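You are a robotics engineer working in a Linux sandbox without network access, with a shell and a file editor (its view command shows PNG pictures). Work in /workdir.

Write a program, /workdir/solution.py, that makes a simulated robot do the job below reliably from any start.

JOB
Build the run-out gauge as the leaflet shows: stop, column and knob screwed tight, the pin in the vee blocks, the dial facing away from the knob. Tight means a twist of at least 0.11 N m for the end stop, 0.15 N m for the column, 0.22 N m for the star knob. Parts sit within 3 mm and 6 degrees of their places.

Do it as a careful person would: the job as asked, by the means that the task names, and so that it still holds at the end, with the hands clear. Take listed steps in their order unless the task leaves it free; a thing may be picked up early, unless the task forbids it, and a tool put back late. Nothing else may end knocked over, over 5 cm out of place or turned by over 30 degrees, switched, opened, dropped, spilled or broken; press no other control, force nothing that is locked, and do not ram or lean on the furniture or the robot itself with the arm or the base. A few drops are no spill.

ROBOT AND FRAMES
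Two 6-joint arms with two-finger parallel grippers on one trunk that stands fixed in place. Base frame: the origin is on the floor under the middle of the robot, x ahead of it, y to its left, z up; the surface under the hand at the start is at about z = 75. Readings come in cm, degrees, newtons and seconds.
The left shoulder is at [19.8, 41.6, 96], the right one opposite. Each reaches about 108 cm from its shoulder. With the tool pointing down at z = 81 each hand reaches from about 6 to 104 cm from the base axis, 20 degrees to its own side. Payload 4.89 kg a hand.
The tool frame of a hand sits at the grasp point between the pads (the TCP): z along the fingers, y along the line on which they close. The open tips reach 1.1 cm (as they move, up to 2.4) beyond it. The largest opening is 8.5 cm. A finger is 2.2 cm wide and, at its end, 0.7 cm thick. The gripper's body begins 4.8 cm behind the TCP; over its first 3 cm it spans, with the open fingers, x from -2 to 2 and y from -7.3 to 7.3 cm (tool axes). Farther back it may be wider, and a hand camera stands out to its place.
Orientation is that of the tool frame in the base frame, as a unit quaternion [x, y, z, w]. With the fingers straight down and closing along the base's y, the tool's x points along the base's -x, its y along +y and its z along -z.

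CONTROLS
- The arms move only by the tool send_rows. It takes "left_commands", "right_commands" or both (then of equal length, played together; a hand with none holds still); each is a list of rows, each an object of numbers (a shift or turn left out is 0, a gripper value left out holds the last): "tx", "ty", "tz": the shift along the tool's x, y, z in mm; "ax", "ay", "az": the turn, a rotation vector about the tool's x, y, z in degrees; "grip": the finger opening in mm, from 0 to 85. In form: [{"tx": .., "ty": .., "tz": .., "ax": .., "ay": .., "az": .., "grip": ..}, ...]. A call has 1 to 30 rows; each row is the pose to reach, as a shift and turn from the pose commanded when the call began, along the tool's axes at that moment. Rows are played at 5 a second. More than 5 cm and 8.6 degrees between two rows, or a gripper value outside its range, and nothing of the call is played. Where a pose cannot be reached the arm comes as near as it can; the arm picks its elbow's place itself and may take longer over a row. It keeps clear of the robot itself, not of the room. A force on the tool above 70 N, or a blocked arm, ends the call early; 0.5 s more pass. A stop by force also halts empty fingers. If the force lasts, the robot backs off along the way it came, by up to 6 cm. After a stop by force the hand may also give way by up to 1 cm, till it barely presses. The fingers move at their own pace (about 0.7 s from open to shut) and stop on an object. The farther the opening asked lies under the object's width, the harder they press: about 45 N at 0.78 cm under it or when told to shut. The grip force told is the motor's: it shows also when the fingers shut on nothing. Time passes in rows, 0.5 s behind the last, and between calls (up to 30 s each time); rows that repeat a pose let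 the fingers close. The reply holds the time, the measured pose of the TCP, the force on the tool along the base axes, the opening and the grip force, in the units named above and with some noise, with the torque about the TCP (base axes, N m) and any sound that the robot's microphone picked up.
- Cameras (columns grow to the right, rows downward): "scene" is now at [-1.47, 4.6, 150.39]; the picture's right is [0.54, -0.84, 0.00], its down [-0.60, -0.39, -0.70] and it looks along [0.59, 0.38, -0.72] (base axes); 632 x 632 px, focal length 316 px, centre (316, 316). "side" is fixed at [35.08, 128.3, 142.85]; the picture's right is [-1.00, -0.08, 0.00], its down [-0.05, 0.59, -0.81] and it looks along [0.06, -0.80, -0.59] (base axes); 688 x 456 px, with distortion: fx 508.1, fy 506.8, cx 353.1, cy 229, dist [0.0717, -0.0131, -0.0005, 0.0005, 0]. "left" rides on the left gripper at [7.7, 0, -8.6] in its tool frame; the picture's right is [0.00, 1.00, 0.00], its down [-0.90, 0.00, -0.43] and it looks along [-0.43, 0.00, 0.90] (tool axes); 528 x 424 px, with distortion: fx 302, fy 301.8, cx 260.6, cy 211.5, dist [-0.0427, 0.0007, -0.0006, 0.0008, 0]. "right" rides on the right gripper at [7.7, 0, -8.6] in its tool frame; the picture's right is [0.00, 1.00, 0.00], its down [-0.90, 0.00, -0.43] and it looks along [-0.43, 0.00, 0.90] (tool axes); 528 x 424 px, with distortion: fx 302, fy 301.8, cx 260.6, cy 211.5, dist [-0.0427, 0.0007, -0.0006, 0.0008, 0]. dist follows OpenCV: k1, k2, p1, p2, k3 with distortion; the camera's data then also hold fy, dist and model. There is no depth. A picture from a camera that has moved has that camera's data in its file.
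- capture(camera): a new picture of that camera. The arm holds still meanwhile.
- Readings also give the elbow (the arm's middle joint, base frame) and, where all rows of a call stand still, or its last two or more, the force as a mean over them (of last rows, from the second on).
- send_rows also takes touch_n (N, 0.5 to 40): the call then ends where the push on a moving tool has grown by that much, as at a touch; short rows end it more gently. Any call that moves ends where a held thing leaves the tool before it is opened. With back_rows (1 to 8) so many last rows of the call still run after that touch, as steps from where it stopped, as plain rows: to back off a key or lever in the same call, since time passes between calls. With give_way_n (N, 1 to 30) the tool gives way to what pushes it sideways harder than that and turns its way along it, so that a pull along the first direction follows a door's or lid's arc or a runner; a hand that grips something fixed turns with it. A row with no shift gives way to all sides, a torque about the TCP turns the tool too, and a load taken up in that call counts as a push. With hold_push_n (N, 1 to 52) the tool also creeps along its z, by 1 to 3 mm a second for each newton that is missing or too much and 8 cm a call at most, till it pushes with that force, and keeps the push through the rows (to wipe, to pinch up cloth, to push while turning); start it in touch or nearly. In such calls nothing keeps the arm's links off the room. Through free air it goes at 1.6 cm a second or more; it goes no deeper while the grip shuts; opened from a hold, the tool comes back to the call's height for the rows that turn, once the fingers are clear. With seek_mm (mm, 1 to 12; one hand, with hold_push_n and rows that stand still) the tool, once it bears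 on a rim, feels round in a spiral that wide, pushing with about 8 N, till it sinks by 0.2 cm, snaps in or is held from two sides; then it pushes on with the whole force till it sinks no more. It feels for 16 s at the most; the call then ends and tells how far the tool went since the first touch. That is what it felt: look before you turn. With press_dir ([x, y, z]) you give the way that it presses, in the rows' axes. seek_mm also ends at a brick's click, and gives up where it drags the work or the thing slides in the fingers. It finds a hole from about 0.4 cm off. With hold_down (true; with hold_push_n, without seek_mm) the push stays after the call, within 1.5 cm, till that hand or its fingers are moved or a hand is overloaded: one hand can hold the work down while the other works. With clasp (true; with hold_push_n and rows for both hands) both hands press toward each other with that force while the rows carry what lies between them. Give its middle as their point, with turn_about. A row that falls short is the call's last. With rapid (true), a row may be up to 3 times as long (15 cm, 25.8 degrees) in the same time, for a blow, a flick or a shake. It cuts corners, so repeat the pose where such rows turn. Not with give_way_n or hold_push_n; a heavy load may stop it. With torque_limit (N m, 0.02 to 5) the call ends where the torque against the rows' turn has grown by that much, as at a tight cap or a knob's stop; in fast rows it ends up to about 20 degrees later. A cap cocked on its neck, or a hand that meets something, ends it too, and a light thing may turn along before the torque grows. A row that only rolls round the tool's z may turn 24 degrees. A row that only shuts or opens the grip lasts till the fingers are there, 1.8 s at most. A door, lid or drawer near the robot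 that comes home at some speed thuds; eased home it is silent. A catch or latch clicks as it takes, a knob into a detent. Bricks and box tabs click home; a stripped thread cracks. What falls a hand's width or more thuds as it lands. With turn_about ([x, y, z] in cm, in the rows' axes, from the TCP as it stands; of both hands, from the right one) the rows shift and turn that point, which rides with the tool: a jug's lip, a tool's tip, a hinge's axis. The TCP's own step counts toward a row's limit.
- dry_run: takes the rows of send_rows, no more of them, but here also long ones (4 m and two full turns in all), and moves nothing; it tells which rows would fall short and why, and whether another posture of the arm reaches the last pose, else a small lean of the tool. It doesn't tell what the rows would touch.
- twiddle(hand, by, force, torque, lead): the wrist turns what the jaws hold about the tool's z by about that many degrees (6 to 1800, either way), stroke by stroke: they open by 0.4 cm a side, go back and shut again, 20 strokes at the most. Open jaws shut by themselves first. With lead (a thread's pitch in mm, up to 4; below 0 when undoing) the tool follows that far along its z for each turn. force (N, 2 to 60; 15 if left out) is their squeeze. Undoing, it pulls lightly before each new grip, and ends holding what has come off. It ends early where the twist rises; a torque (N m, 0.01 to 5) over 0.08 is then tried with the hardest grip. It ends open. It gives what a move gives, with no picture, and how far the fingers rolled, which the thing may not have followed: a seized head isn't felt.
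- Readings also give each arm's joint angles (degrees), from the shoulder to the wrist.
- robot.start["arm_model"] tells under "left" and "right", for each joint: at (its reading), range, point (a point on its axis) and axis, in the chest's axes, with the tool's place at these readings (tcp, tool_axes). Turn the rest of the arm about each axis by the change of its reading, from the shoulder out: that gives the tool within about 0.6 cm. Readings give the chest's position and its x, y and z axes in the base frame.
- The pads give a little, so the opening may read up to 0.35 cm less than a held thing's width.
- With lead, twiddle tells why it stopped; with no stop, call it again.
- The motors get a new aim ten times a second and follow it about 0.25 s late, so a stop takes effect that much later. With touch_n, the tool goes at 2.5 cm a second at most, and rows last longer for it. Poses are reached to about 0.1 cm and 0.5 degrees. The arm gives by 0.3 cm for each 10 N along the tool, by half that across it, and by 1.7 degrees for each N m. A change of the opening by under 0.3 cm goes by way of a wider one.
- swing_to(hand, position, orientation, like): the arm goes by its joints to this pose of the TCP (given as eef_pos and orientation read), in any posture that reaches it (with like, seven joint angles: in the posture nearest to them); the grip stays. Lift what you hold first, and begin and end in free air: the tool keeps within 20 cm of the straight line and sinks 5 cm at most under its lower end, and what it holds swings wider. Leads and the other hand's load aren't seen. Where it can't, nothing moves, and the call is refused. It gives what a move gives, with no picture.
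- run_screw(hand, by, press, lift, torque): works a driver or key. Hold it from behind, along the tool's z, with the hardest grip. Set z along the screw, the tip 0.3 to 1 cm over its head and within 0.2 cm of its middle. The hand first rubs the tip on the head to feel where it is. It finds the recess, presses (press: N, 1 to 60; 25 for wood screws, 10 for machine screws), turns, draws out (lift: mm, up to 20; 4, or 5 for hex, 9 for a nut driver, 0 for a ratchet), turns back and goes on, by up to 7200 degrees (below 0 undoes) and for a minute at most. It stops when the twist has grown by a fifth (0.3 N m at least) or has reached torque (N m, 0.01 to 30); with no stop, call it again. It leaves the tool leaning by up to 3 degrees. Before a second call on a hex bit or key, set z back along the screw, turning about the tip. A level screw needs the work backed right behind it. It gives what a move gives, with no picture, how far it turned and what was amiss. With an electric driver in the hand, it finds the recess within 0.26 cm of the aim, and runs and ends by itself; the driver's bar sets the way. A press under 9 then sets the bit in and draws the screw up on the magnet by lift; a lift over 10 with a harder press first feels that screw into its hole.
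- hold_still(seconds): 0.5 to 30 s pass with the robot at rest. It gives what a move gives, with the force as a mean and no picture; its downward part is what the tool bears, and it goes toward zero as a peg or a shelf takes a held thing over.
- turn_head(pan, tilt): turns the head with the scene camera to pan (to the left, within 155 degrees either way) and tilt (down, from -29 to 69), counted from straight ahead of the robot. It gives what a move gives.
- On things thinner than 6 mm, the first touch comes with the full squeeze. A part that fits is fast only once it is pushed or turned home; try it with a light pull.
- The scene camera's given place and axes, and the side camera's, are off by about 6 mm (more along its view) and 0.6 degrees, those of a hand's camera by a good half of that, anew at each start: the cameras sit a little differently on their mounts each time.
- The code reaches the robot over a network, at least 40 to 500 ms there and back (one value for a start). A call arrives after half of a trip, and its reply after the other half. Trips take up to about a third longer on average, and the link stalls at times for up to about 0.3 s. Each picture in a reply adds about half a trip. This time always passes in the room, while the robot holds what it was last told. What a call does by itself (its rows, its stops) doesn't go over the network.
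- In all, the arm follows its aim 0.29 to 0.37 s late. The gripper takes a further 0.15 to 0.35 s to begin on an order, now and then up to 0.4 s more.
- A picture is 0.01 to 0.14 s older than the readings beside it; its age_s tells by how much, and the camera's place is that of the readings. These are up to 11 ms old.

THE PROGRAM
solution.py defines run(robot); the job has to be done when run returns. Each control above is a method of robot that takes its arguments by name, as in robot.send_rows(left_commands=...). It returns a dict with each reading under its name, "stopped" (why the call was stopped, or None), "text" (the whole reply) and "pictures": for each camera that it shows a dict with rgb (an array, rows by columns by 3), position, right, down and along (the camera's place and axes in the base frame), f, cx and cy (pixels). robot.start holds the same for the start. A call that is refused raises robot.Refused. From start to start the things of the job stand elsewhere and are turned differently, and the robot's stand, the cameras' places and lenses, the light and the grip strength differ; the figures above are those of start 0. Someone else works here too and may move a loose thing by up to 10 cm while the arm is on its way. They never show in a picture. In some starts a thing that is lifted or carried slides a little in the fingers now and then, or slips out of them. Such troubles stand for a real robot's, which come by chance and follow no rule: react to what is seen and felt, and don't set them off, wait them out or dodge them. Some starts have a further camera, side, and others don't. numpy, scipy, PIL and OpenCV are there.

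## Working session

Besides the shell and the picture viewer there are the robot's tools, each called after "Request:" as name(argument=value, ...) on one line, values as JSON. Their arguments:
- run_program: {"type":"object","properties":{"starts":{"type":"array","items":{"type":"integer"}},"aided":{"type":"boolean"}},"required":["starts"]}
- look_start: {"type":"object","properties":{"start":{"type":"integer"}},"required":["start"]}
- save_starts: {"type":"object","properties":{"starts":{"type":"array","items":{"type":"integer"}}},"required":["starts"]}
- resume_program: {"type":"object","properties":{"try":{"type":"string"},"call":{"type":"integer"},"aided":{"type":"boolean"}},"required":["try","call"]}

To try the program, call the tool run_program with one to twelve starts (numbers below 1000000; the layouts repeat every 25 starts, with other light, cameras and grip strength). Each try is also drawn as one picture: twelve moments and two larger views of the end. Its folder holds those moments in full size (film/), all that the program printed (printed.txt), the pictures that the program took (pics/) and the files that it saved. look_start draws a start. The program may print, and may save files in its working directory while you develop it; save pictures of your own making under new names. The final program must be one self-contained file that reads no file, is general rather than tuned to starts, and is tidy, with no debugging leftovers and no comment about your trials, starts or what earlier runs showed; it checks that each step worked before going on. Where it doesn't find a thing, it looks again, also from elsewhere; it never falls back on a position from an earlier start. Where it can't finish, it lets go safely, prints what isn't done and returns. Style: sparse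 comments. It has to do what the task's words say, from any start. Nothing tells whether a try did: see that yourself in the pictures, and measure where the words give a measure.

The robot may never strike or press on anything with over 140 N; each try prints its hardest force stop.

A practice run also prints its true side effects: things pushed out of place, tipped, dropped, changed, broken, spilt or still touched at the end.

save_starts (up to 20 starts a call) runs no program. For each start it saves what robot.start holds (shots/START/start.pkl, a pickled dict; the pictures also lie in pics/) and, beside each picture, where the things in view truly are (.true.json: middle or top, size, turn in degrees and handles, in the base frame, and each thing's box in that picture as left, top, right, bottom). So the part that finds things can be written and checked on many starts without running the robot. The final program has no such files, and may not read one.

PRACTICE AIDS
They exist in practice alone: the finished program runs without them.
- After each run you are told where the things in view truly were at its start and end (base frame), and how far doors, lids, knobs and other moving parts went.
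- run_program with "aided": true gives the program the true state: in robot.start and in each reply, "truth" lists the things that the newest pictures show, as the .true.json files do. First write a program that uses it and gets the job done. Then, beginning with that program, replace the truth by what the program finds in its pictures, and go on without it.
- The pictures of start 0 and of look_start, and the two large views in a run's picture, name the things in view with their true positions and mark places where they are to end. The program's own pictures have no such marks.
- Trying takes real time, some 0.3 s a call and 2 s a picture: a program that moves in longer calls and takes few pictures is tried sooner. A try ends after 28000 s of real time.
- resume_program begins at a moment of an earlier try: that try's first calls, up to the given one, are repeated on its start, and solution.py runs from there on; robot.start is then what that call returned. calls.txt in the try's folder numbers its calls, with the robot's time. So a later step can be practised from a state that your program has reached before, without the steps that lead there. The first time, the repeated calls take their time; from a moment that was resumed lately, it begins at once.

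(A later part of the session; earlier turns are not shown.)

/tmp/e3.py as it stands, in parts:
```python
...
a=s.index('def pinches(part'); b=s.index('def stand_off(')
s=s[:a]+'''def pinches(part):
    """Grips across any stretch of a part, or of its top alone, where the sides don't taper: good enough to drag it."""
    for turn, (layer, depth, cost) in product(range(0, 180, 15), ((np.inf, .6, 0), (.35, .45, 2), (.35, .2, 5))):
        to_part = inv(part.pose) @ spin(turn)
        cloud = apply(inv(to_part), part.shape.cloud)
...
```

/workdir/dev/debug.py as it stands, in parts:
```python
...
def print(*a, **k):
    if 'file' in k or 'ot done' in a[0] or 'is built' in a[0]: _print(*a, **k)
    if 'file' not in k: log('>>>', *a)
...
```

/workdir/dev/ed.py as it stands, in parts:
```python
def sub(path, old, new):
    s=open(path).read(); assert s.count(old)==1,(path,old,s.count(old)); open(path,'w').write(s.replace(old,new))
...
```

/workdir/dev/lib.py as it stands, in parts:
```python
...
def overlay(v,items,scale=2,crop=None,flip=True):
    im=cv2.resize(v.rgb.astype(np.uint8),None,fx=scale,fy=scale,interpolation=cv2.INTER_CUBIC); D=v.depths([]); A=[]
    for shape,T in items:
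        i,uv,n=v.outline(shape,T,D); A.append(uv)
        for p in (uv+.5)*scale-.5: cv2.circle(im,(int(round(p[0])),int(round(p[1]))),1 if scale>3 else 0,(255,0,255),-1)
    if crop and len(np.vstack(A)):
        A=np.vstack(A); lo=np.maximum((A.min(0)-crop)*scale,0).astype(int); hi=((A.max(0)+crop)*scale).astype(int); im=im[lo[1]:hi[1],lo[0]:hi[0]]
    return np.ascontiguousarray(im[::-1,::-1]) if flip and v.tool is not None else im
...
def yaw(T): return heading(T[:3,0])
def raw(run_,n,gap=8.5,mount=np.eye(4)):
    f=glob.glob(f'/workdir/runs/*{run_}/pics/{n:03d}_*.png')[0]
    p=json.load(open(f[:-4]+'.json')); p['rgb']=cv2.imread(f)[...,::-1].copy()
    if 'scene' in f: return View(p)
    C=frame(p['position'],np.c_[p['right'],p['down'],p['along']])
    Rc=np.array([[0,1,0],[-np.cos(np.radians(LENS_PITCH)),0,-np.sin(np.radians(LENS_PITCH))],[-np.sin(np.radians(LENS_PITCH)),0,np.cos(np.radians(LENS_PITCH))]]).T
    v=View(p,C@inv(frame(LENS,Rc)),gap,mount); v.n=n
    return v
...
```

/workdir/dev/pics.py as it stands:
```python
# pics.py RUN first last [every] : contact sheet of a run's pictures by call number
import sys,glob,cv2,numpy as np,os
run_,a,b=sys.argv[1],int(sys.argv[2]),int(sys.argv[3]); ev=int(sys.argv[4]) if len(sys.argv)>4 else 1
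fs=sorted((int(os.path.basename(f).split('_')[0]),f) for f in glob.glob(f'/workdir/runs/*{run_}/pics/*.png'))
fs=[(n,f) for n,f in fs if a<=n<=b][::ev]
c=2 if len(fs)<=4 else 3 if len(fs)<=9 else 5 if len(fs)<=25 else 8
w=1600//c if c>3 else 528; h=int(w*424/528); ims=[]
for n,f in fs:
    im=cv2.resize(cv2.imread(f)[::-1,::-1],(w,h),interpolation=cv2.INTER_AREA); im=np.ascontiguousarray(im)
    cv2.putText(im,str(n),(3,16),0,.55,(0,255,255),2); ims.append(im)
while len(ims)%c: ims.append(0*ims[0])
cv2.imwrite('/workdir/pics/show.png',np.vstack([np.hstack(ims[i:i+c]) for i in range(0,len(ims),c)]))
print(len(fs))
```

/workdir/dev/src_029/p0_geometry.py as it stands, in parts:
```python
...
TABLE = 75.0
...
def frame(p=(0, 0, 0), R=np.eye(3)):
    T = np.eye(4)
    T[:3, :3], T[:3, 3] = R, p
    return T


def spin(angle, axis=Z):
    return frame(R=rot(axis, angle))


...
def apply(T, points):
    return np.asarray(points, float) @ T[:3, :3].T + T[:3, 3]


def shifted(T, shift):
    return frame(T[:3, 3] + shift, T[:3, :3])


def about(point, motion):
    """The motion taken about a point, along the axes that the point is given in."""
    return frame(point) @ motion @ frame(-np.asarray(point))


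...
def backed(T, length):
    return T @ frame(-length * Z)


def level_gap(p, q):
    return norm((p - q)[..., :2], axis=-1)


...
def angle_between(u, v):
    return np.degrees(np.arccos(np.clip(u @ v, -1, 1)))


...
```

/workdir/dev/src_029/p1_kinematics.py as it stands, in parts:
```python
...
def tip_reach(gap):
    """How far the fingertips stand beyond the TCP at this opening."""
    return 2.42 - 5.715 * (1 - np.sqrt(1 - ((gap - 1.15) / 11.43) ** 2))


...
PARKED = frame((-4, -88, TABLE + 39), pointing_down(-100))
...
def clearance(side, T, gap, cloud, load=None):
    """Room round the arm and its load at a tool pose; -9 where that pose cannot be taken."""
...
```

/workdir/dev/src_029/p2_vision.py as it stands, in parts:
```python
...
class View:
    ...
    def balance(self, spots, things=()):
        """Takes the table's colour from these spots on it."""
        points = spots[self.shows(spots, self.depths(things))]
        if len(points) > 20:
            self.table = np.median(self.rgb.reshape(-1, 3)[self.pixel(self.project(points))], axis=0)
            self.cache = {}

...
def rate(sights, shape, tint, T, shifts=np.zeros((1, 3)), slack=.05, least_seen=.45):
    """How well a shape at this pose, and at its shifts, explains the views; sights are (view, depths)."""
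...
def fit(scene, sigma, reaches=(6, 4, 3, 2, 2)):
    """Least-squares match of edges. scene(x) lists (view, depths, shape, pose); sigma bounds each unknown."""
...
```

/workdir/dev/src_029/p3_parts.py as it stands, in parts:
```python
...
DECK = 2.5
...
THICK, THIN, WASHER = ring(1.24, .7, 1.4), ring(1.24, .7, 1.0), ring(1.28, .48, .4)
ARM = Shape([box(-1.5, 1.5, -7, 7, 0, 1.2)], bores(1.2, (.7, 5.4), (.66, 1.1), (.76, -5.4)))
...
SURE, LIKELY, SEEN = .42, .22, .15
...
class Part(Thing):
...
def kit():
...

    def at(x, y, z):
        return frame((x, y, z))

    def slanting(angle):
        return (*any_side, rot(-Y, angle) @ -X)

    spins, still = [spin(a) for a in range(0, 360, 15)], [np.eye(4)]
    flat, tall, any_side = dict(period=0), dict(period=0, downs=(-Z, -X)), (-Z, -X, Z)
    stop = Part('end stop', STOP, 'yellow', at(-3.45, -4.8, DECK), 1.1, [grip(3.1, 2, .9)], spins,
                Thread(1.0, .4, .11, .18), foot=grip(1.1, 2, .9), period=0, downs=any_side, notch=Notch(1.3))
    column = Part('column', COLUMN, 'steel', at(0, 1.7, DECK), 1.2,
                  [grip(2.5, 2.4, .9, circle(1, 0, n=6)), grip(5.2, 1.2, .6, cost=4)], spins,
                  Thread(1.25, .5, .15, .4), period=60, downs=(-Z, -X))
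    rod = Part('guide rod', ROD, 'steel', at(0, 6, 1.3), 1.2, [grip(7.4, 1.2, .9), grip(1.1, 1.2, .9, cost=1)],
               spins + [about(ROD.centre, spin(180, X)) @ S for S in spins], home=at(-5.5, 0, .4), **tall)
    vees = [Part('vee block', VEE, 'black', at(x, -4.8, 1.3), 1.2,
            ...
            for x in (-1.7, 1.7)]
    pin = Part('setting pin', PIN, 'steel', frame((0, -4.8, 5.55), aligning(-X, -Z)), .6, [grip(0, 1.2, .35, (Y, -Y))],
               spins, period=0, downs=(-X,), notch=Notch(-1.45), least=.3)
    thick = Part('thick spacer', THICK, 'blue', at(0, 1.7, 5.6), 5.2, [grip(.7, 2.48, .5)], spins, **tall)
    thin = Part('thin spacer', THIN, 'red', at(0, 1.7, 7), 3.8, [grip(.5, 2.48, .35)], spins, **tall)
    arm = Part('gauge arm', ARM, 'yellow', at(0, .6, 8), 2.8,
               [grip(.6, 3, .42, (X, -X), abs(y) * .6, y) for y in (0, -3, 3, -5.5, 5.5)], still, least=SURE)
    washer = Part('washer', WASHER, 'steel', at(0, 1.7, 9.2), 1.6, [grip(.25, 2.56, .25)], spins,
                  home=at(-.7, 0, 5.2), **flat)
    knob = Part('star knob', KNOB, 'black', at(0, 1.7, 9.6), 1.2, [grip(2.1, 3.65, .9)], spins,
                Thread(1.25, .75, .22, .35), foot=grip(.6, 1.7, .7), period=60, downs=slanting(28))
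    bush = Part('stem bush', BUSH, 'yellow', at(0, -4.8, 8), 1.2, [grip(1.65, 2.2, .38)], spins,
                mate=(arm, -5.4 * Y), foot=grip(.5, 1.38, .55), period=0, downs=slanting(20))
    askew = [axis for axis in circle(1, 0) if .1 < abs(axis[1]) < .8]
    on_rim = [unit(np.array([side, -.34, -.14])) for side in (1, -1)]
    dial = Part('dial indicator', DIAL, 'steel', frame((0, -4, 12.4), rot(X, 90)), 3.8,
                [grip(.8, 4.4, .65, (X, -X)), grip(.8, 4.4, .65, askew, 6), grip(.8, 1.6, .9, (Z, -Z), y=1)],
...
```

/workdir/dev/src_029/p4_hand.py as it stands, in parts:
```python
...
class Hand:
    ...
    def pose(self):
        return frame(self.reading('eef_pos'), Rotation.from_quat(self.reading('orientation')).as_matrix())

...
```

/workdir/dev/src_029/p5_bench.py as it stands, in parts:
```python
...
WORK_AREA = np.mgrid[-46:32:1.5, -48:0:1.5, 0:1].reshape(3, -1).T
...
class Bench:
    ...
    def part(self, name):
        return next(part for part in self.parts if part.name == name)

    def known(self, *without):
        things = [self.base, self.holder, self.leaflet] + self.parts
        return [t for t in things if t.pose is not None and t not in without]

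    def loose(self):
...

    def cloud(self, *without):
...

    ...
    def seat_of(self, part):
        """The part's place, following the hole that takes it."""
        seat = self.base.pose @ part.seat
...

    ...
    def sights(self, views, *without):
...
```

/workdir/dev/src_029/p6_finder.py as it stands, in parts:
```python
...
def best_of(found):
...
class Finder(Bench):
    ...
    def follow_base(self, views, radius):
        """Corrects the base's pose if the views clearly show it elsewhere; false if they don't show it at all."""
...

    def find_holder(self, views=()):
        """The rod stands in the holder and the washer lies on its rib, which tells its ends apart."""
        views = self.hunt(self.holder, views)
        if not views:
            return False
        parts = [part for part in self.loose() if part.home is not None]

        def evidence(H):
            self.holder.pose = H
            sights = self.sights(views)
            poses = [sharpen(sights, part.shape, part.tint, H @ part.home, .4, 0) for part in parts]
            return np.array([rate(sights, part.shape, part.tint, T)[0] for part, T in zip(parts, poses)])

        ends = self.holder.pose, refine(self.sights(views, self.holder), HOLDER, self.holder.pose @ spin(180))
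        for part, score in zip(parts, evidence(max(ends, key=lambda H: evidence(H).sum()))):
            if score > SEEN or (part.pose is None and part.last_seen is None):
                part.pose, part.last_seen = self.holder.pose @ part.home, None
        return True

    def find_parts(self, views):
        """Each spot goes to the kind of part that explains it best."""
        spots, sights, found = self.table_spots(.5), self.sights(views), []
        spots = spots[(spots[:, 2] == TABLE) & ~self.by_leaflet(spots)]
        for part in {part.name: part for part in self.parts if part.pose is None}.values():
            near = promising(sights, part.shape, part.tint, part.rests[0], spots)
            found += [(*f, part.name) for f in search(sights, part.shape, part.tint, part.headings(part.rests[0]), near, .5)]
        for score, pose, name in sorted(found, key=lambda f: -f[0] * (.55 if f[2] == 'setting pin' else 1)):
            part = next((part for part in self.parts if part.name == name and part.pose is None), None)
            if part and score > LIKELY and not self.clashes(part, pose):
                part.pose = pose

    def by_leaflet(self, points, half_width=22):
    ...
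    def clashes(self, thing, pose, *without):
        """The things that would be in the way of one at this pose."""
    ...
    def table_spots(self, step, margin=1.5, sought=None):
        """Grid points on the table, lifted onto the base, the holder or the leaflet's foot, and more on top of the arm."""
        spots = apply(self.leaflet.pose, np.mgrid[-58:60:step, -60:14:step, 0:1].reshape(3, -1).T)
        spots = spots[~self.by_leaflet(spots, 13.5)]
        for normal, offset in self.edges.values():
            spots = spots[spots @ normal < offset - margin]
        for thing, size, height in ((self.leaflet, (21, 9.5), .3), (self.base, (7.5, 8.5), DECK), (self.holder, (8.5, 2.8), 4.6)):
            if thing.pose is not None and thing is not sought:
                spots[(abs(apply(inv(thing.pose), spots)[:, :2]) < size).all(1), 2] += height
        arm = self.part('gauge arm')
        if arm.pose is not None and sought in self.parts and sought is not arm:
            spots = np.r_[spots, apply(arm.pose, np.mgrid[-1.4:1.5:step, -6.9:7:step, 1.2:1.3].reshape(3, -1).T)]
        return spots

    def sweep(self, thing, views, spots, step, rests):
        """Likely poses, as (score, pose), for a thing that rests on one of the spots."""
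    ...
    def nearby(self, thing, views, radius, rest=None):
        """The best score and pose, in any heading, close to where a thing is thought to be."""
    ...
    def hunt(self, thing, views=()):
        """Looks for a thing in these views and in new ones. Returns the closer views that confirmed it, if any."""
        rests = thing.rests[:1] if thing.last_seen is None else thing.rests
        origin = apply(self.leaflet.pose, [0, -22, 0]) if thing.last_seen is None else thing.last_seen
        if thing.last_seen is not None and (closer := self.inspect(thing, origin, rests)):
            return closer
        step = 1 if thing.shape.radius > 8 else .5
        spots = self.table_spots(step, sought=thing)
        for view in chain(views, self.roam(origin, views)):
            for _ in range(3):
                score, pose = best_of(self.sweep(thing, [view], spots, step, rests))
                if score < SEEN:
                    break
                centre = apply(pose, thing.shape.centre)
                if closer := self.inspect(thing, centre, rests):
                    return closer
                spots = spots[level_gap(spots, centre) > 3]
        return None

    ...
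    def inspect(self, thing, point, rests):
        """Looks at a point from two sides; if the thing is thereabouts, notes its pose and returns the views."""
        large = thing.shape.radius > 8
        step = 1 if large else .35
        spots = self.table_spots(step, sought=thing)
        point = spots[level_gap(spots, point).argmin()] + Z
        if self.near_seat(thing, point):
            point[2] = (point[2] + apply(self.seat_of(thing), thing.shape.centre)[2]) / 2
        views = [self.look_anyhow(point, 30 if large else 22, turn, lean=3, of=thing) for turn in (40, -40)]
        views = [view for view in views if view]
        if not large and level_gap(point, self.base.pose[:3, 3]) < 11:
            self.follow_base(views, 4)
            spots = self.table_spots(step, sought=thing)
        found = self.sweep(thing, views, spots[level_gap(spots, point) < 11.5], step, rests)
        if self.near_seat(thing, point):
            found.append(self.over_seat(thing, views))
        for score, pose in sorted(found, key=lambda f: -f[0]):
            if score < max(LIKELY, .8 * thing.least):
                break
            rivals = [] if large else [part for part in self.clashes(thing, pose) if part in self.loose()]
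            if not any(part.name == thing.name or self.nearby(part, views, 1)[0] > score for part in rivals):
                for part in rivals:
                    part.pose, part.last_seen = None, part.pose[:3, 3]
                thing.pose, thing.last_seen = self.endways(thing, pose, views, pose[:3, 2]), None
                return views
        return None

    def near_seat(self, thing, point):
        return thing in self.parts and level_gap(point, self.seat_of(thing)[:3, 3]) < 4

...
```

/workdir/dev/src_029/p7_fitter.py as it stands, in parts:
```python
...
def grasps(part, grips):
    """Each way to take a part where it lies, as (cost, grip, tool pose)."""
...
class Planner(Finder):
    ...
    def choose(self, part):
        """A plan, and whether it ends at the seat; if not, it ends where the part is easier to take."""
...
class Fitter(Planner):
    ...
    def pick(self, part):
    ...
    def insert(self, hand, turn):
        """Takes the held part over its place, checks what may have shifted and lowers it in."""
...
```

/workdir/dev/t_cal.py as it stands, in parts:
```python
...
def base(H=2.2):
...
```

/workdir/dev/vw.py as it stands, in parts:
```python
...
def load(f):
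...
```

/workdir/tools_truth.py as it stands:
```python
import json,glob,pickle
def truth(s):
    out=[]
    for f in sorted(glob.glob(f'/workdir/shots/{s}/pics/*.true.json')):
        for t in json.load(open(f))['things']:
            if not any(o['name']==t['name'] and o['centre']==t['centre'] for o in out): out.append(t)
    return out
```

```bash
cd /workdir && cat > /tmp/pre.py <<'E'
exec(open('/workdir/dev/lib.py').read())
R='029_start112'
class Rb: start={}
f=Fitter(Rb)
mount,f.edges,poses=pickle.load(open('/tmp/s112.pkl','rb'))
for t,P in zip([f.base,f.holder,f.leaflet]+f.parts,poses): t.pose=P
def V(n,gap=8.5):
    v=raw(R,n,gap,mount); v.balance(apply(f.leaflet.pose,WORK_AREA),f.known()); return v
def pp(T): return None if T is None else '(%.2f %.2f %.2f y%.0f t%.0f)'%(*T[:3,3],yaw(T),angle_between(T[:3,2],Z))
def fitto(name):
    for p in f.parts:
        if p.name==name: return p
        p.fitted,p.pose=True,f.base.pose@p.seat
def insp(thing,ns,point,rests=None):
    views=[V(n) for n in ns]; spots=f.table_spots(.35,sought=thing)
    found=f.sweep(thing,views,spots[level_gap(spots,np.array(point))<11.5],.35,rests or thing.rests)
    print(ns,[('%.2f'%s,pp(T),apply(inv(f.base.pose),T[:3,3])) for s,T in sorted(found,key=lambda x:-x[0])[:3]]); return views,found
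E
cat > /tmp/b.py <<'E'
exec(open('/tmp/pre.py').read())
pin=f.part('setting pin')
s=f.sweep(pin,[V(14)],f.table_spots(.5,sought=pin),.5,pin.rests); print([('%.2f'%a,pp(T)) for a,T in sorted(s,key=lambda x:-x[0])])
insp(pin,(88,91),best_of(s)[1][:3,3])
w=fitto('washer'); w.pose=None; w.last_seen=np.array([53,39,88])
insp(w,(615,618),w.last_seen)
views,found=insp(w,(633,636),w.last_seen)
T=best_of(found)[1]
v=V(640,3.96); print(pp(v.tool), pp(backed(v.tool,-7)), tip_reach(2.56), tip_reach(3.96))
for ns in ([615,618],[633,636],[615,618,633,636,640]):
    S=f.sights([V(n,3.96 if n==640 else 8.5) for n in ns],w)
    x=fit(lambda x:[(*s,WASHER,shifted(T,x)) for s in S],[1,1,1]); print(ns,pp(shifted(T,x)))
    A=f.part('gauge arm'); S=f.sights([s[0] for s in S],A)
    x=fit(lambda x:[(*s,ARM,shifted(A.pose,x)) for s in S],[1,1,1]); print('  arm',pp(shifted(A.pose,x)))
insp(w,(659,662),(46,46,77))
E
time python3 /tmp/b.py; python3 dev/pics.py 029_start112 88 110
```

```text
[('0.28', '(30.69 66.40 75.60 y78 t90)'), ('0.17', '(30.77 66.36 75.60 y-97 t90)'), ('0.10', '(65.88 47.24 75.60 y-93 t90)'), ('0.03', '(65.88 47.27 75.60 y88 t90)')]
(88, 91) []
(615, 618) [('0.25', '(51.36 37.96 84.35 y-171 t6)', array([-1.97, -4.06,  9.35])), ('0.25', '(51.36 37.96 84.36 y128 t6)', array([-1.97, -4.06,  9.36])), ('0.24', '(51.34 37.96 84.38 y127 t8)', array([-1.99, -4.05,  9.38]))]
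(633, 636) [('0.35', '(51.57 38.12 84.20 y2 t0)', array([-1.71, -4.08,  9.2 ])), ('0.35', '(51.62 38.13 84.08 y50 t3)', array([-1.66, -4.1 ,  9.08])), ('0.34', '(51.60 38.13 84.11 y146 t2)', array([-1.69, -4.08,  9.11]))]
(53.38 35.15 92.67 y120 t150) (51.63 38.15 86.58 y120 t150) 2.376349045862016 2.244602873852962
[615, 618] (51.88 38.24 83.44 y2 t0)
  arm (49.87 42.66 83.06 y40 t0)
[633, 636] (51.86 38.23 83.46 y2 t0)
  arm (49.87 42.60 83.55 y40 t0)
[615, 618, 633, 636, 640] (51.83 38.23 83.52 y2 t0)
  arm (49.77 42.70 83.34 y40 t0)
(659, 662) [('0.20', '(44.97 45.24 78.42 y-40 t50)', array([-2.25,  5.62,  3.42])), ('0.18', '(45.06 45.27 78.36 y152 t47)', array([-2.17,  5.59,  3.36])), ('0.18', '(45.06 45.44 78.35 y-115 t41)', array([-2.06,  5.72,  3.35]))]
5
real	0m8.466s
user	0m8.985s
sys	0m0.092s
```

```bash
cd /workdir && sed -n 95,196p src/p1_kinematics.py
```

```text
def trunk(side):
    """Points on the robot that an arm keeps clear of: the trunk and the other arm's upper arm, parked."""
    x, y, _ = posture('right', joints('right', PARKED))[1][0]
    pieces = [box(-11, 17.5, -55.5, 55.5, 76, 80.3), cylinder(5, 80, 156, x=-7, n=8), cylinder(9, 88, 140, x=x, y=-y, n=12)]
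    return apply(MIRROR[side], Solid(pieces + [cylinder(8, 80, 104, x=6, y=s, n=12) for s in (42, -42)]).surface(2.0))


PARKED = frame((-4, -88, TABLE + 39), pointing_down(-100))
TRUNK = {side: trunk(side) for side in SIDES}


def segment_gap(points, a, b):
    share = np.clip((points - a) @ (b - a) / ((b - a) @ (b - a)), 0, 1)
    return np.sqrt(((points - a - np.outer(share, b - a)) ** 2).sum(1).min())


def clearance(side, T, gap, cloud, load=None):
    """Room round the arm and its load at a tool pose; -9 where that pose cannot be taken."""
    q = joints(side, T)
    if not in_range(q):
        return -9.0
    hand, links, to_tool = gripper(gap), posture(side, q)[1], inv(T)
    if hand.lowest(T) < TABLE + .05 or links[:, 2].min() < TABLE + 8:
        return -9.0
    room = hand.gap_to(apply(to_tool, np.r_[cloud, TRUNK[side]]))
    upper_arm = links[0] + np.outer(np.linspace(-.1, .8, 12), links[1] - links[0])
    room = min(room, hand.gap_to(apply(to_tool, upper_arm), 12) - 6.5)
    tall = cloud[cloud[:, 2] > links[2:, 2].min() - 11]
    if len(tall):
        room = min(room, min(segment_gap(tall, a, b) for a, b in zip(links[2:], links[3:])) - 7)
    if load:
        shape, grasp = load
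        room = min(room, shape.gap_to(apply(inv(T @ grasp), cloud)), shape.lowest(T @ grasp) - TABLE)
    return room


def straight(a, b, step, turn=8.0):
    n = int(max(1, np.ceil(distance(a, b) / step), np.ceil(turn_between(a, b) / turn)))
    return [blend(a, b, k / n) for k in range(1, n + 1)]


def paced(path, step, turn):
    """The path as rows of even length, without its first pose."""
    effort = np.cumsum([0] + [max(distance(a, b) / step, turn_between(a, b) / turn, 1e-6)
                              for a, b in zip(path, path[1:])])
    marks = np.linspace(0, effort[-1], int(np.ceil(effort[-1])) + 1)[1:]
    places = np.interp(marks, effort, np.arange(len(path))).clip(0, len(path) - 1.000001)
    return [blend(path[int(p)], path[int(p) + 1], p % 1) for p in places]


def leg(side, start, goal, room, margin):
    """Stretches from start to goal that keep as low as the things below allow, or None."""
    qa, qb = joints(side, start), joints(side, goal)
    if qa is None or not in_range(qb):
        return None
    n = int(max(2, (abs(qb - qa) / [1.4, 1.4, 2.5, 4, 4, 7]).max()))
    path = [posture(side, q)[0] for q in np.linspace(qa, qb, n + 1)]
    run = np.cumsum([0] + [distance(a, b) + turn_between(a, b) / 8 for a, b in zip(path, path[1:])])
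    ends = room(start), room(goal)
    needs = np.minimum(margin, np.minimum(max(ends[0], 0) + run / 2, ends[1] + (run[-1] - run) / 2)) - .05
    heights = np.linspace(start[2, 3], goal[2, 3], n + 1)
    for k in range(1, n):
        while room(raised(path[k], heights[k] - path[k][2, 3])) < needs[k]:
            heights[k] += 1.5
            if heights[k] > TABLE + 48:
                return None
    heights = (heights[None] - abs(run[None] - run[:, None]) * .8).max(1)
    path = [raised(T, z - T[2, 3]) for T, z in zip(path, heights)]
    up, down = [start] + straight(start, path[0], 1.5), [path[-1]] + straight(path[-1], goal, 1.5)
    checks = [(T, needs[0]) for T in up[2:]] + list(zip(path[1:], needs[1:])) + [(T, needs[-1]) for T in down]
    if any(room(T) < need - .4 for T, need in checks):
        return None
    return [part for part in (up, path, down) if part is path or distance(part[0], part[-1]) > .05]


def drawn_in(side, T):
    """A high pose in the same direction, near enough to the shoulder to swing round."""
    out = unit((T[:3, 3] - root_of(side)) * [1, 1, 0])
    return frame(root_of(side) + 47 * out + 18 * Z, pointing_down(heading(out)))


def route(side, start, goal, room, margin=2.0):
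    """Stretches that lead from start to goal, if need be backing out and swinging round nearer the shoulder."""
    def way_out(T, length):
        way = [T] + straight(T, backed(T, length), 1.5)
        return way if length == 0 or all(room(P) > min(room(T), 1.2) - .4 for P in way[1:]) else None

    for detour, back_start, back_goal in product((False, True), (0, 7, 15), (0, 7, 15)):
        out, into = way_out(start, back_start), way_out(goal, back_goal)
        if out is None or into is None:
            continue
        stops = [out[-1]] + ([drawn_in(side, start), drawn_in(side, goal)] if detour else []) + [into[-1]]
        way = [out] if back_start else []
        for a, b in zip(stops, stops[1:]):
            stretches = leg(side, a, b, room, margin)
            if stretches is None:
                break
            way += stretches
        else:
            return way + ([into[::-1]] if back_goal else [])
    return None
```

```bash
cd /workdir && cat > /tmp/c.py <<'E'
exec(open('/tmp/pre.py').read())
ims=[]
for n in (615,618,636,640):
    v=V(n,3.96 if n==640 else 8.5)
    for P in ((51.57,38.12,84.2),(51.85,38.23,83.46)):
        ims.append(cv2.resize(overlay(v,[(WASHER,frame(P))],6,12),(400,400)))
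cv2.imwrite('pics/a.png',np.vstack([np.hstack(ims[0::2]),np.hstack(ims[1::2])])[...,::-1])
E
python3 /tmp/c.py
```

```text
(no output)
```

View /workdir/pics/a.png

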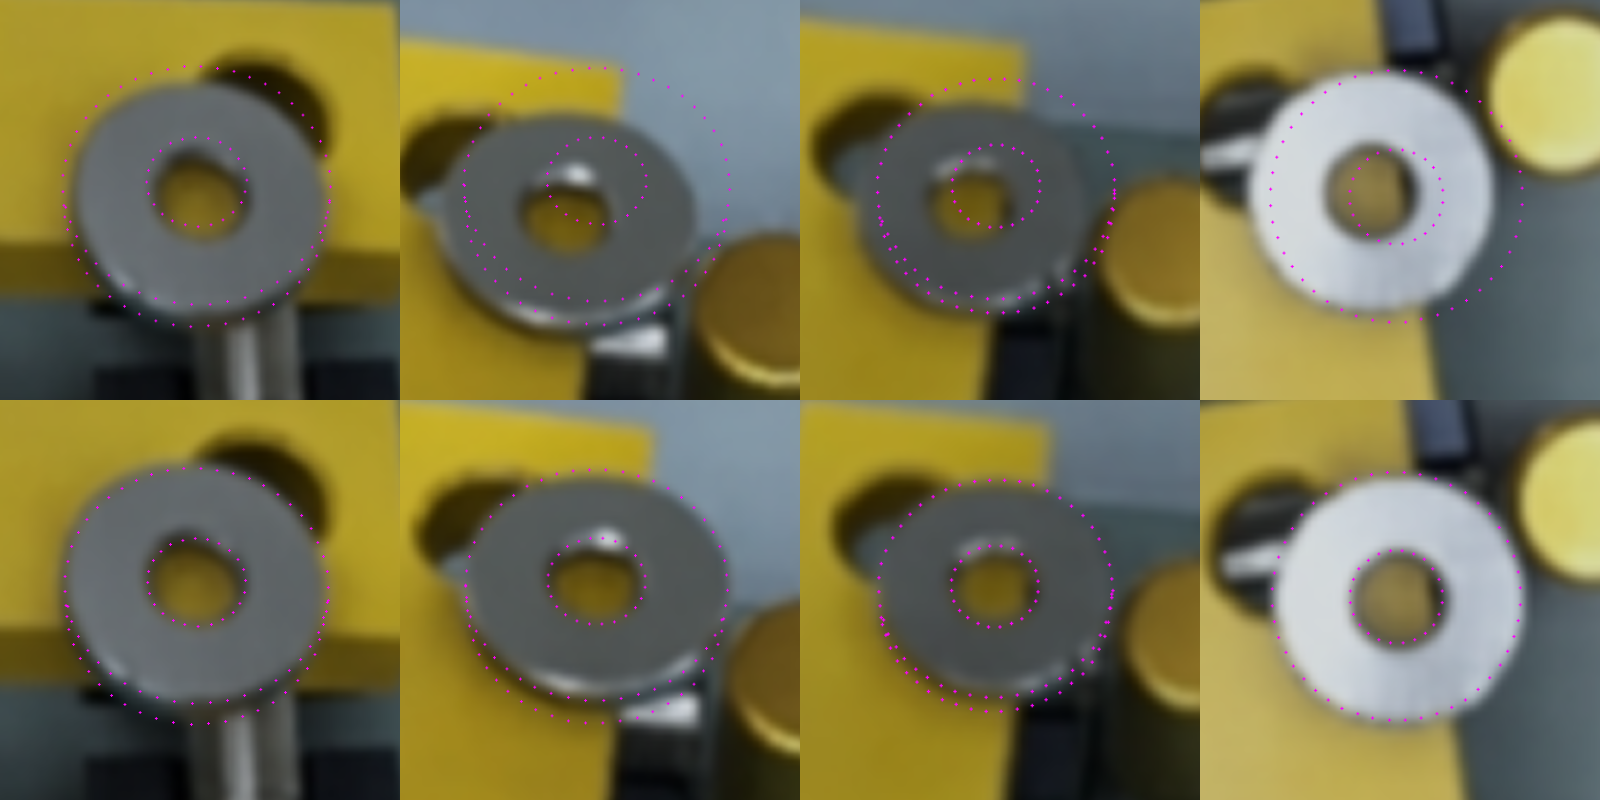

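View /workdir/pics/show.png

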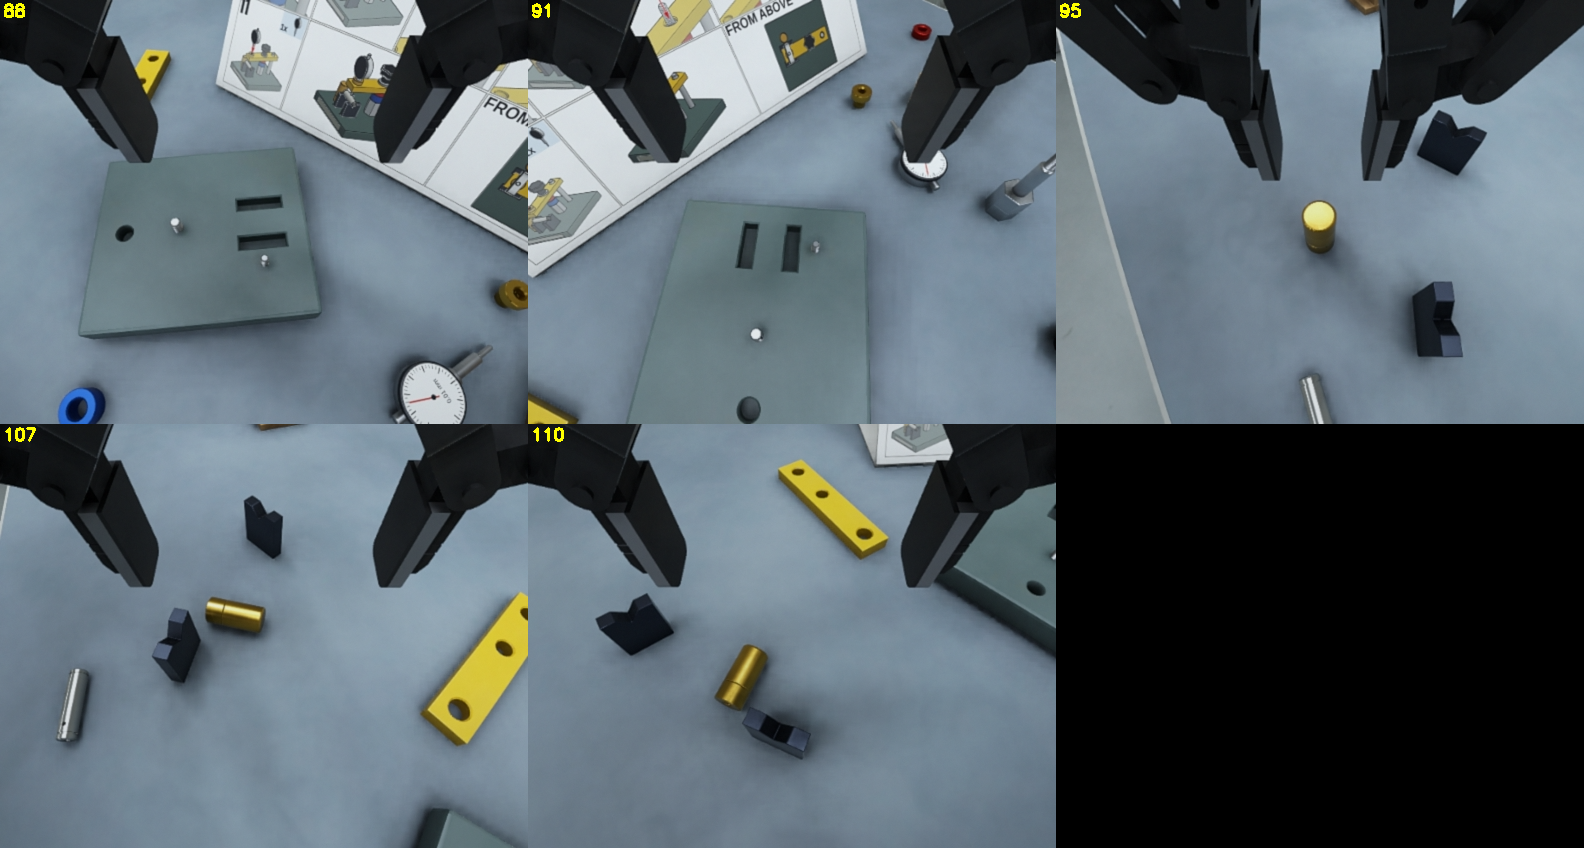

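```bash
cd /workdir && cat dev/ed.py | head -20; python3 - <<'E'
import sys; sys.path.insert(0,'dev')
from ed import *
sub(F,"""            if part and score > LIKELY and not self.clashes(part, pose):
                part.pose = pose
""","""            if part and score > SEEN and not self.clashes(part, pose):
                if score > LIKELY:
                    part.pose = pose
                else:
                    self.inspect(part, apply(pose, part.shape.centre), part.rests[:1])
""")
sub(F,"""        arm = self.part('gauge arm')
        if arm.pose is not None and sought in self.parts and sought is not arm:
            spots = np.r_[spots, apply(arm.pose, np.mgrid[-1.4:1.5:step, -6.9:7:step, 1.2:1.3].reshape(3, -1).T)]
""","""        arm = self.part('gauge arm')
        if sought in self.parts and sought.last_seen is None:
            return spots[abs(spots[:, 2] - TABLE - DECK) > .1]
        if sought in self.parts and sought is not arm and arm.pose is not None:
            return np.r_[spots, apply(arm.pose, np.mgrid[-1.4:1.5:step, -6.9:7:step, 1.2:1.3].reshape(3, -1).T)]
""")
sub(F,"""        \"\"\"Grid points on the table, lifted onto the base, the holder or the leaflet's foot, and more on top of the arm.\"\"\"""",
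"""        \"\"\"Grid points on the table and on what stands there. Only a part that has gone astray can be on the base or the arm.\"\"\"""")
sub(F,"""        return thing in self.parts and level_gap(point, self.seat_of(thing)[:3, 3]) < 4""",
"""        return thing in self.parts and thing.last_seen is not None and level_gap(point, self.seat_of(thing)[:3, 3]) < 4""")
sub(F,"""            self.follow_base(views, 4)
""","""            self.follow_base(views, 4)
            self.follow_arm(views)
""")
sub(F,"""    def find_holder(self, views=()):""","""    def follow_arm(self, views):
        \"\"\"Till it is clamped, the arm can swivel on the column and tip under what falls on it.\"\"\"
        arm, spacer = self.part('gauge arm'), self.part('thin spacer')
        if arm.fitted and not self.part('star knob').fitted:
            seat, sights = self.seat_of(arm), self.sights(views, arm)
            pivot = apply(self.seat_of(spacer), Z)

            def moved(x):
                return about(pivot, spin(x[0]) @ spin(x[1], seat[:3, 0])) @ seat

            fits = [fit(lambda x: [(*sight, ARM, moved(x + [0, tip])) for sight in sights], [2, 2]) + [0, tip] for tip in (0, 3, 6)]
            arm.pose = max(map(moved, fits), key=lambda T: rate(sights, ARM, arm.tint, T)[0])

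    def find_holder(self, views=()):""")
sub(F,"""                if closer := self.inspect(thing, centre, rests):
                    return closer
""","""                if not self.outdone(thing, pose, score, [view]) and (closer := self.inspect(thing, centre, rests)):
                    return closer
""")
sub(F,"""            rivals = [] if large else [part for part in self.clashes(thing, pose) if part in self.loose()]
            if not any(part.name == thing.name or self.nearby(part, views, 1)[0] > score for part in rivals):
                for part in rivals:
""","""            if not self.outdone(thing, pose, score, views):
                for part in self.rivals(thing, pose):
""")
sub(F,"""    def near_seat(self, thing, point):""","""    def rivals(self, thing, pose):
        return [part for part in self.clashes(thing, pose) if part in self.loose() and thing.shape.radius < 8]

    def outdone(self, thing, pose, score, views):
        \"\"\"Whether a part that is known to lie there explains the views better.\"\"\"
        return any(part.name == thing.name or self.nearby(part, views, 1)[0] > score for part in self.rivals(thing, pose))

    def near_seat(self, thing, point):""")
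sub(P,"""                  home=at(-.7, 0, 5.2), **flat)""","""                  home=at(-.7, 0, 5.2), **tall)""")
sub(P,"""    flat, tall, any_side = dict(period=0), dict(period=0, downs=(-Z, -X)), (-Z, -X, Z)""","""    tall, any_side = dict(period=0, downs=(-Z, -X)), (-Z, -X, Z)""")
E
cat > /tmp/d.py <<'E'
exec(open('/tmp/pre.py').read())
w=fitto('washer'); w.pose=None; w.last_seen=np.array([53,39,88]); A=f.part('gauge arm')
for ns in ((615,618),(633,636),(650,653),(659,662),(696,699)):
    views=[V(n) for n in ns]; f.follow_base(views,4); f.follow_arm(views)
    print('base',pp(f.base.pose),'arm',pp(A.pose),'%.2f %.2f'%(rate(f.sights(views,A),ARM,'yellow',A.pose)[0],rate(f.sights(views,A),ARM,'yellow',f.seat_of(A))[0]))
    insp(w,ns,f.base.pose[:3,3])
for n in range(60,70):
    try: v=lv(f'/workdir/runs/028_start87/v{n:03d}.pkl')
    except: break
E
time python3 /tmp/d.py; grep -n "==== PART washer" -A14 runs/028_start87/log.txt | cut -c1-200
```

```text
def sub(path, old, new):
    s=open(path).read(); assert s.count(old)==1,(path,old,s.count(old)); open(path,'w').write(s.replace(old,new))
def between(path,a,b,new):
    s=open(path).read(); i=s.index(a); j=s.index(b,i) if b else len(s); open(path,'w').write(s[:i]+new+s[j:])
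G,K,V,P,H,B,F,T=['/workdir/src/'+n+'.py' for n in 'p0_geometry p1_kinematics p2_vision p3_parts p4_hand p5_bench p6_finder p7_fitter'.split()]
base (50.14 42.18 75.00 y38 t0) arm (49.76 42.66 82.87 y39 t7) 0.62 0.25
(615, 618) [('0.63', '(51.84 38.25 83.50 y-1 t0)', array([-1.11, -4.13,  8.5 ])), ('0.35', '(47.73 44.74 78.78 y160 t90)', array([-0.29,  3.51,  3.78])), ('0.18', '(48.36 45.24 78.78 y-21 t90)', array([0.51, 3.51, 3.78]))]
base (50.14 42.18 75.00 y38 t0) arm (49.76 42.65 82.88 y39 t6) 0.67 0.34
(633, 636) [('0.66', '(51.83 38.26 83.53 y-1 t0)', array([-1.11, -4.12,  8.53])), ('0.15', '(52.47 38.23 84.77 y166 t90)', array([-0.63, -4.54,  9.77])), ('0.13', '(51.26 38.64 84.93 y-49 t90)', array([-1.32, -3.47,  9.93]))]
base (50.14 42.18 75.00 y38 t0) arm (49.75 42.65 82.86 y38 t7) 0.72 0.34
(650, 653) [('0.47', '(45.20 45.50 78.78 y38 t90)', array([-1.8 ,  5.68,  3.78])), ('0.31', '(44.59 45.62 78.78 y-142 t90)', array([-2.2 ,  6.14,  3.78])), ('0.10', '(59.96 42.48 76.28 y45 t90)', array([ 7.88, -5.87,  1.28]))]
base (50.14 42.18 75.00 y38 t0) arm (49.75 42.65 82.87 y38 t7) 0.71 0.16
(659, 662) [('0.39', '(45.19 45.52 78.78 y39 t90)', array([-1.8 ,  5.69,  3.78])), ('0.37', '(44.88 45.27 78.78 y-141 t90)', array([-2.2 ,  5.69,  3.78])), ('0.34', '(45.19 45.52 78.78 y129 t90)', array([-1.8 ,  5.69,  3.78]))]
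base (50.14 42.18 75.00 y38 t0) arm (49.75 42.64 82.87 y38 t7) 0.56 0.05
(696, 699) [('0.30', '(45.18 45.49 78.78 y40 t90)', array([-1.82,  5.68,  3.78])), ('0.26', '(45.23 45.50 78.68 y-50 t90)', array([-1.77,  5.66,  3.68])), ('0.25', '(45.23 45.51 78.68 y-51 t90)', array([-1.77,  5.66,  3.68]))]
298: 374    988 ==== PART washer (52.80 8.00 80.20 y-88.3 t0.0) seat (49.18 43.72 84.20 y39.4 t0.0) cpu 50
299- 374    988   plan left grip 0 tilt 0 (52.80 8.00 82.58 y166.7 t180.0) seat (49.18 43.72 84.20 y-50.6 t0.0)
300- 377    997   view 66 left (52.59 7.90 89.44 y166.6 t179.5)
301- 377    997   nearby washer r 1.2 score 0.60 0.60 (52.80 8.00 80.20 y-88.3 t0.0) -> (52.92 8.01 80.20 y-87.6 t0.0) 
302- 377    997   plan left grip 0 tilt 0 (52.92 8.01 82.58 y167.4 t180.0) seat (49.18 43.72 84.20 y-50.6 t0.0)
303- 379   1003     send_rows {'touch_n': 8} |  | pos [53.04, 7.97, 83.17] F [-0.2, 0.6, -0.5] M [-0.04, 0.04, 0.0] gap 3.98
304- 383   1009   took washer gap 2.48 F [-0.4  0.8  0.4] grip 38.9
305- 386   1018 >>> INJECTED drop washer (50.98 40.30 90.80 y-159.9 t179.6)
306- 386   1018 >>> With the washer: the held thing left the tool.
307- 390   1023   view 67 left (48.24 42.68 93.28 y-137.7 t177.6)
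308- 393   1028   view 68 left (48.14 44.28 93.02 y141.7 t177.2)
309- 393   1028   nearby base r 4 score 0.46 0.46 (50.26 42.41 75.00 y39.4 t0.0) -> (50.25 42.40 75.00 y39.4 t0.0) 
310- 393   1028   sweep washer [67, 68] ['0.13 (49.91 33.11 77.50 y-0.0 t0.0)', '0.12 (50.06 32.86 78.30 y-81.2 t49.9)', '0.11 (50.81 51.59 78.42 y-38.7 t54.3)']
311- 393   1028   over_seat washer 0.04 (49.25 43.79 85.40 y39.8 t0.0)
312- 393   1028   inspect washer [49.27 43.66 90.45] False None
real	0m11.821s
user	0m12.479s
sys	0m0.096s
```

```bash
cd /workdir && cat > /tmp/e.py <<'E'
exec(open('/tmp/pre.py').read())
w=fitto('washer'); w.pose=None; w.last_seen=np.array([53,39,88]); A=f.part('gauge arm')
f.patch=Delaunay([P[:2,3] for P in poses if P is not None])
def sethand(T,gap=8.5):
    f.rig.now={'left_eef_pos':T[:3,3],'left_orientation':Rotation.from_matrix(T[:3,:3]).as_quat(),'left_finger_gap':gap,'right_eef_pos':PARKED[:3,3],'right_orientation':Rotation.from_matrix(PARKED[:3,:3]).as_quat(),'right_finger_gap':8.5}
f.hands[0].calibrated=True; f.hands[1].parked=True
for ns in ((615,618),(650,653)):
    views=[V(n) for n in ns]; f.follow_base(views,4); f.follow_arm(views); sethand(views[1].tool)
    w.pose=None; w.pose=best_of(insp(w,ns,f.base.pose[:3,3])[1])[1]
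    others=f.cloud(w); best={}
    for c,g,T in grasps(w,w.grips):
        k=round(angle_between(T[:3,2],-Z)); best[k]=max(best.get(k,-9),clearance('left',T,g.opening,others))
    print({k:round(v,2) for k,v in best.items()})
    try:
        pl,seat=f.choose(w); print('plan',pl.hand.side,pp(pl.pick),seat,pp(pl.target), pp(pl.target@inv(w.pose)@pl.pick), 'axis in base',inv(f.base.pose)[:3,:3]@pl.pick[:3,1])
    except Trouble as e: print(e)
E
time python3 /tmp/e.py; sed -n 1,94p src/p1_kinematics.py | sed -n 60,94p; grep -n "def gap_to" -A14 src/p0_geometry.py
```

```text
(615, 618) [('0.63', '(51.84 38.25 83.50 y-1 t0)', array([-1.11, -4.13,  8.5 ])), ('0.35', '(47.73 44.74 78.78 y160 t90)', array([-0.29,  3.51,  3.78])), ('0.18', '(48.36 45.24 78.78 y-21 t90)', array([0.51, 3.51, 3.78]))]
{0: np.float64(0.15), 15: np.float64(0.28), 30: np.float64(0.26), 45: np.float64(0.26), 60: np.float64(0.28)}
plan left (51.84 38.25 85.87 y104 t180) True (49.08 43.51 84.20 y23 t0) (49.08 43.51 86.58 y128 t180) axis in base [ 0.91 -0.42  0.  ]
(650, 653) [('0.47', '(45.20 45.50 78.78 y38 t90)', array([-1.8 ,  5.68,  3.78])), ('0.31', '(44.59 45.62 78.78 y-142 t90)', array([-2.2 ,  6.14,  3.78])), ('0.10', '(59.96 42.48 76.28 y45 t90)', array([ 7.88, -5.87,  1.28]))]
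{0: np.float64(-1.19), 15: np.float64(-0.79), 30: np.float64(-0.14), 45: np.float64(-1.68), 60: np.float64(-0.9)}
plan right (43.87 44.46 80.67 y-142 t120) True (49.08 43.51 84.20 y-52 t0) (50.26 42.03 85.89 y128 t150) axis in base [0.01 1.   0.  ]
    t = (-np.sin(dip) * u - np.cos(dip) * Z) * np.sin(swing) + v * np.cos(swing)
    x = -w * np.cos(roll) - np.cross(t, w) * np.sin(roll)
    links = ROOT + np.cumsum([OFFSET * v, UPPER * (np.sin(lift) * u + np.cos(lift) * Z), -OFFSET * v,
                              FORE * (np.sin(lift + elbow) * u + np.cos(lift + elbow) * Z),
                              OFFSET * v, WRIST * w, (HAND - 14) * t], axis=0)
    T = frame(links[-1] + 14 * t, np.c_[x, np.cross(t, x), t])
    return MIRROR[side] @ T @ MIRROR[side], apply(MIRROR[side], links)


def tip_reach(gap):
    """How far the fingertips stand beyond the TCP at this opening."""
    return 2.42 - 5.715 * (1 - np.sqrt(1 - ((gap - 1.15) / 11.43) ** 2))


def finger_pieces(gap):
    e, g, pieces = tip_reach(gap), gap / 2, []
    for s in (1, -1):
        pieces.append(np.r_[box(-1.1, 1.1, s * g, s * (g + .7), e - 3.8, e),
                            box(-.9, .9, s * g, s * (g + 1.35), e - 3.8, e - .6)])
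        pieces.append(np.r_[box(-1.4, 1.4, s * g, s * (g + 1.4), e - 3.8, e - 3.7),
                            box(-1.7, 1.7, s * (g - .1), s * (g + 3.3), e - 5, e - 4.3),
                            box(-2, 2, s * .6, s * (6.4 + .23 * g), -9.5, -6.9 - .3 * g)])
    return pieces


@lru_cache(None)
def gripper_at(gap):
    body = [box(-2, 2, -3, 3, -9, -4.8), cylinder(4.3, -16, -8, n=8),
            box(2, 10.4, -1.8, 1.8, -12.4, -8), box(-6, -2, -2.1, 2.1, -12.8, -8.2)]
    return Solid(finger_pieces(gap) + body)


def gripper(gap):
    return gripper_at(round(float(gap), 1))

163:    def gap_to(self, points, limit=4.0):
164-        """Distance to the nearest point, erring low; negative inside."""
165-        near = points[((points - self.centre) ** 2).sum(1) < (self.radius + limit) ** 2]
166-        if not len(near):
167-            return limit
168-        depth = self.planes[:, :3] @ near.T + self.planes[:, 3:]
169-        return min(limit, min(part.max(0).min() for part in np.split(depth, self.first[1:])))
170-
171-    def lowest(self, T):
172-        return apply(T, self.corners)[:, 2].min()
173-
174-    def hides(self, points, eye, shrink=0.03):
175-        a = points @ self.planes[:, :3].T + self.planes[:, 3] + shrink
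176-        b = self.planes[:, :3] @ eye + self.planes[:, 3] + shrink
177-        t = a / (a - b + 1e-12)
real	0m4.042s
user	0m5.205s
sys	0m0.064s
```

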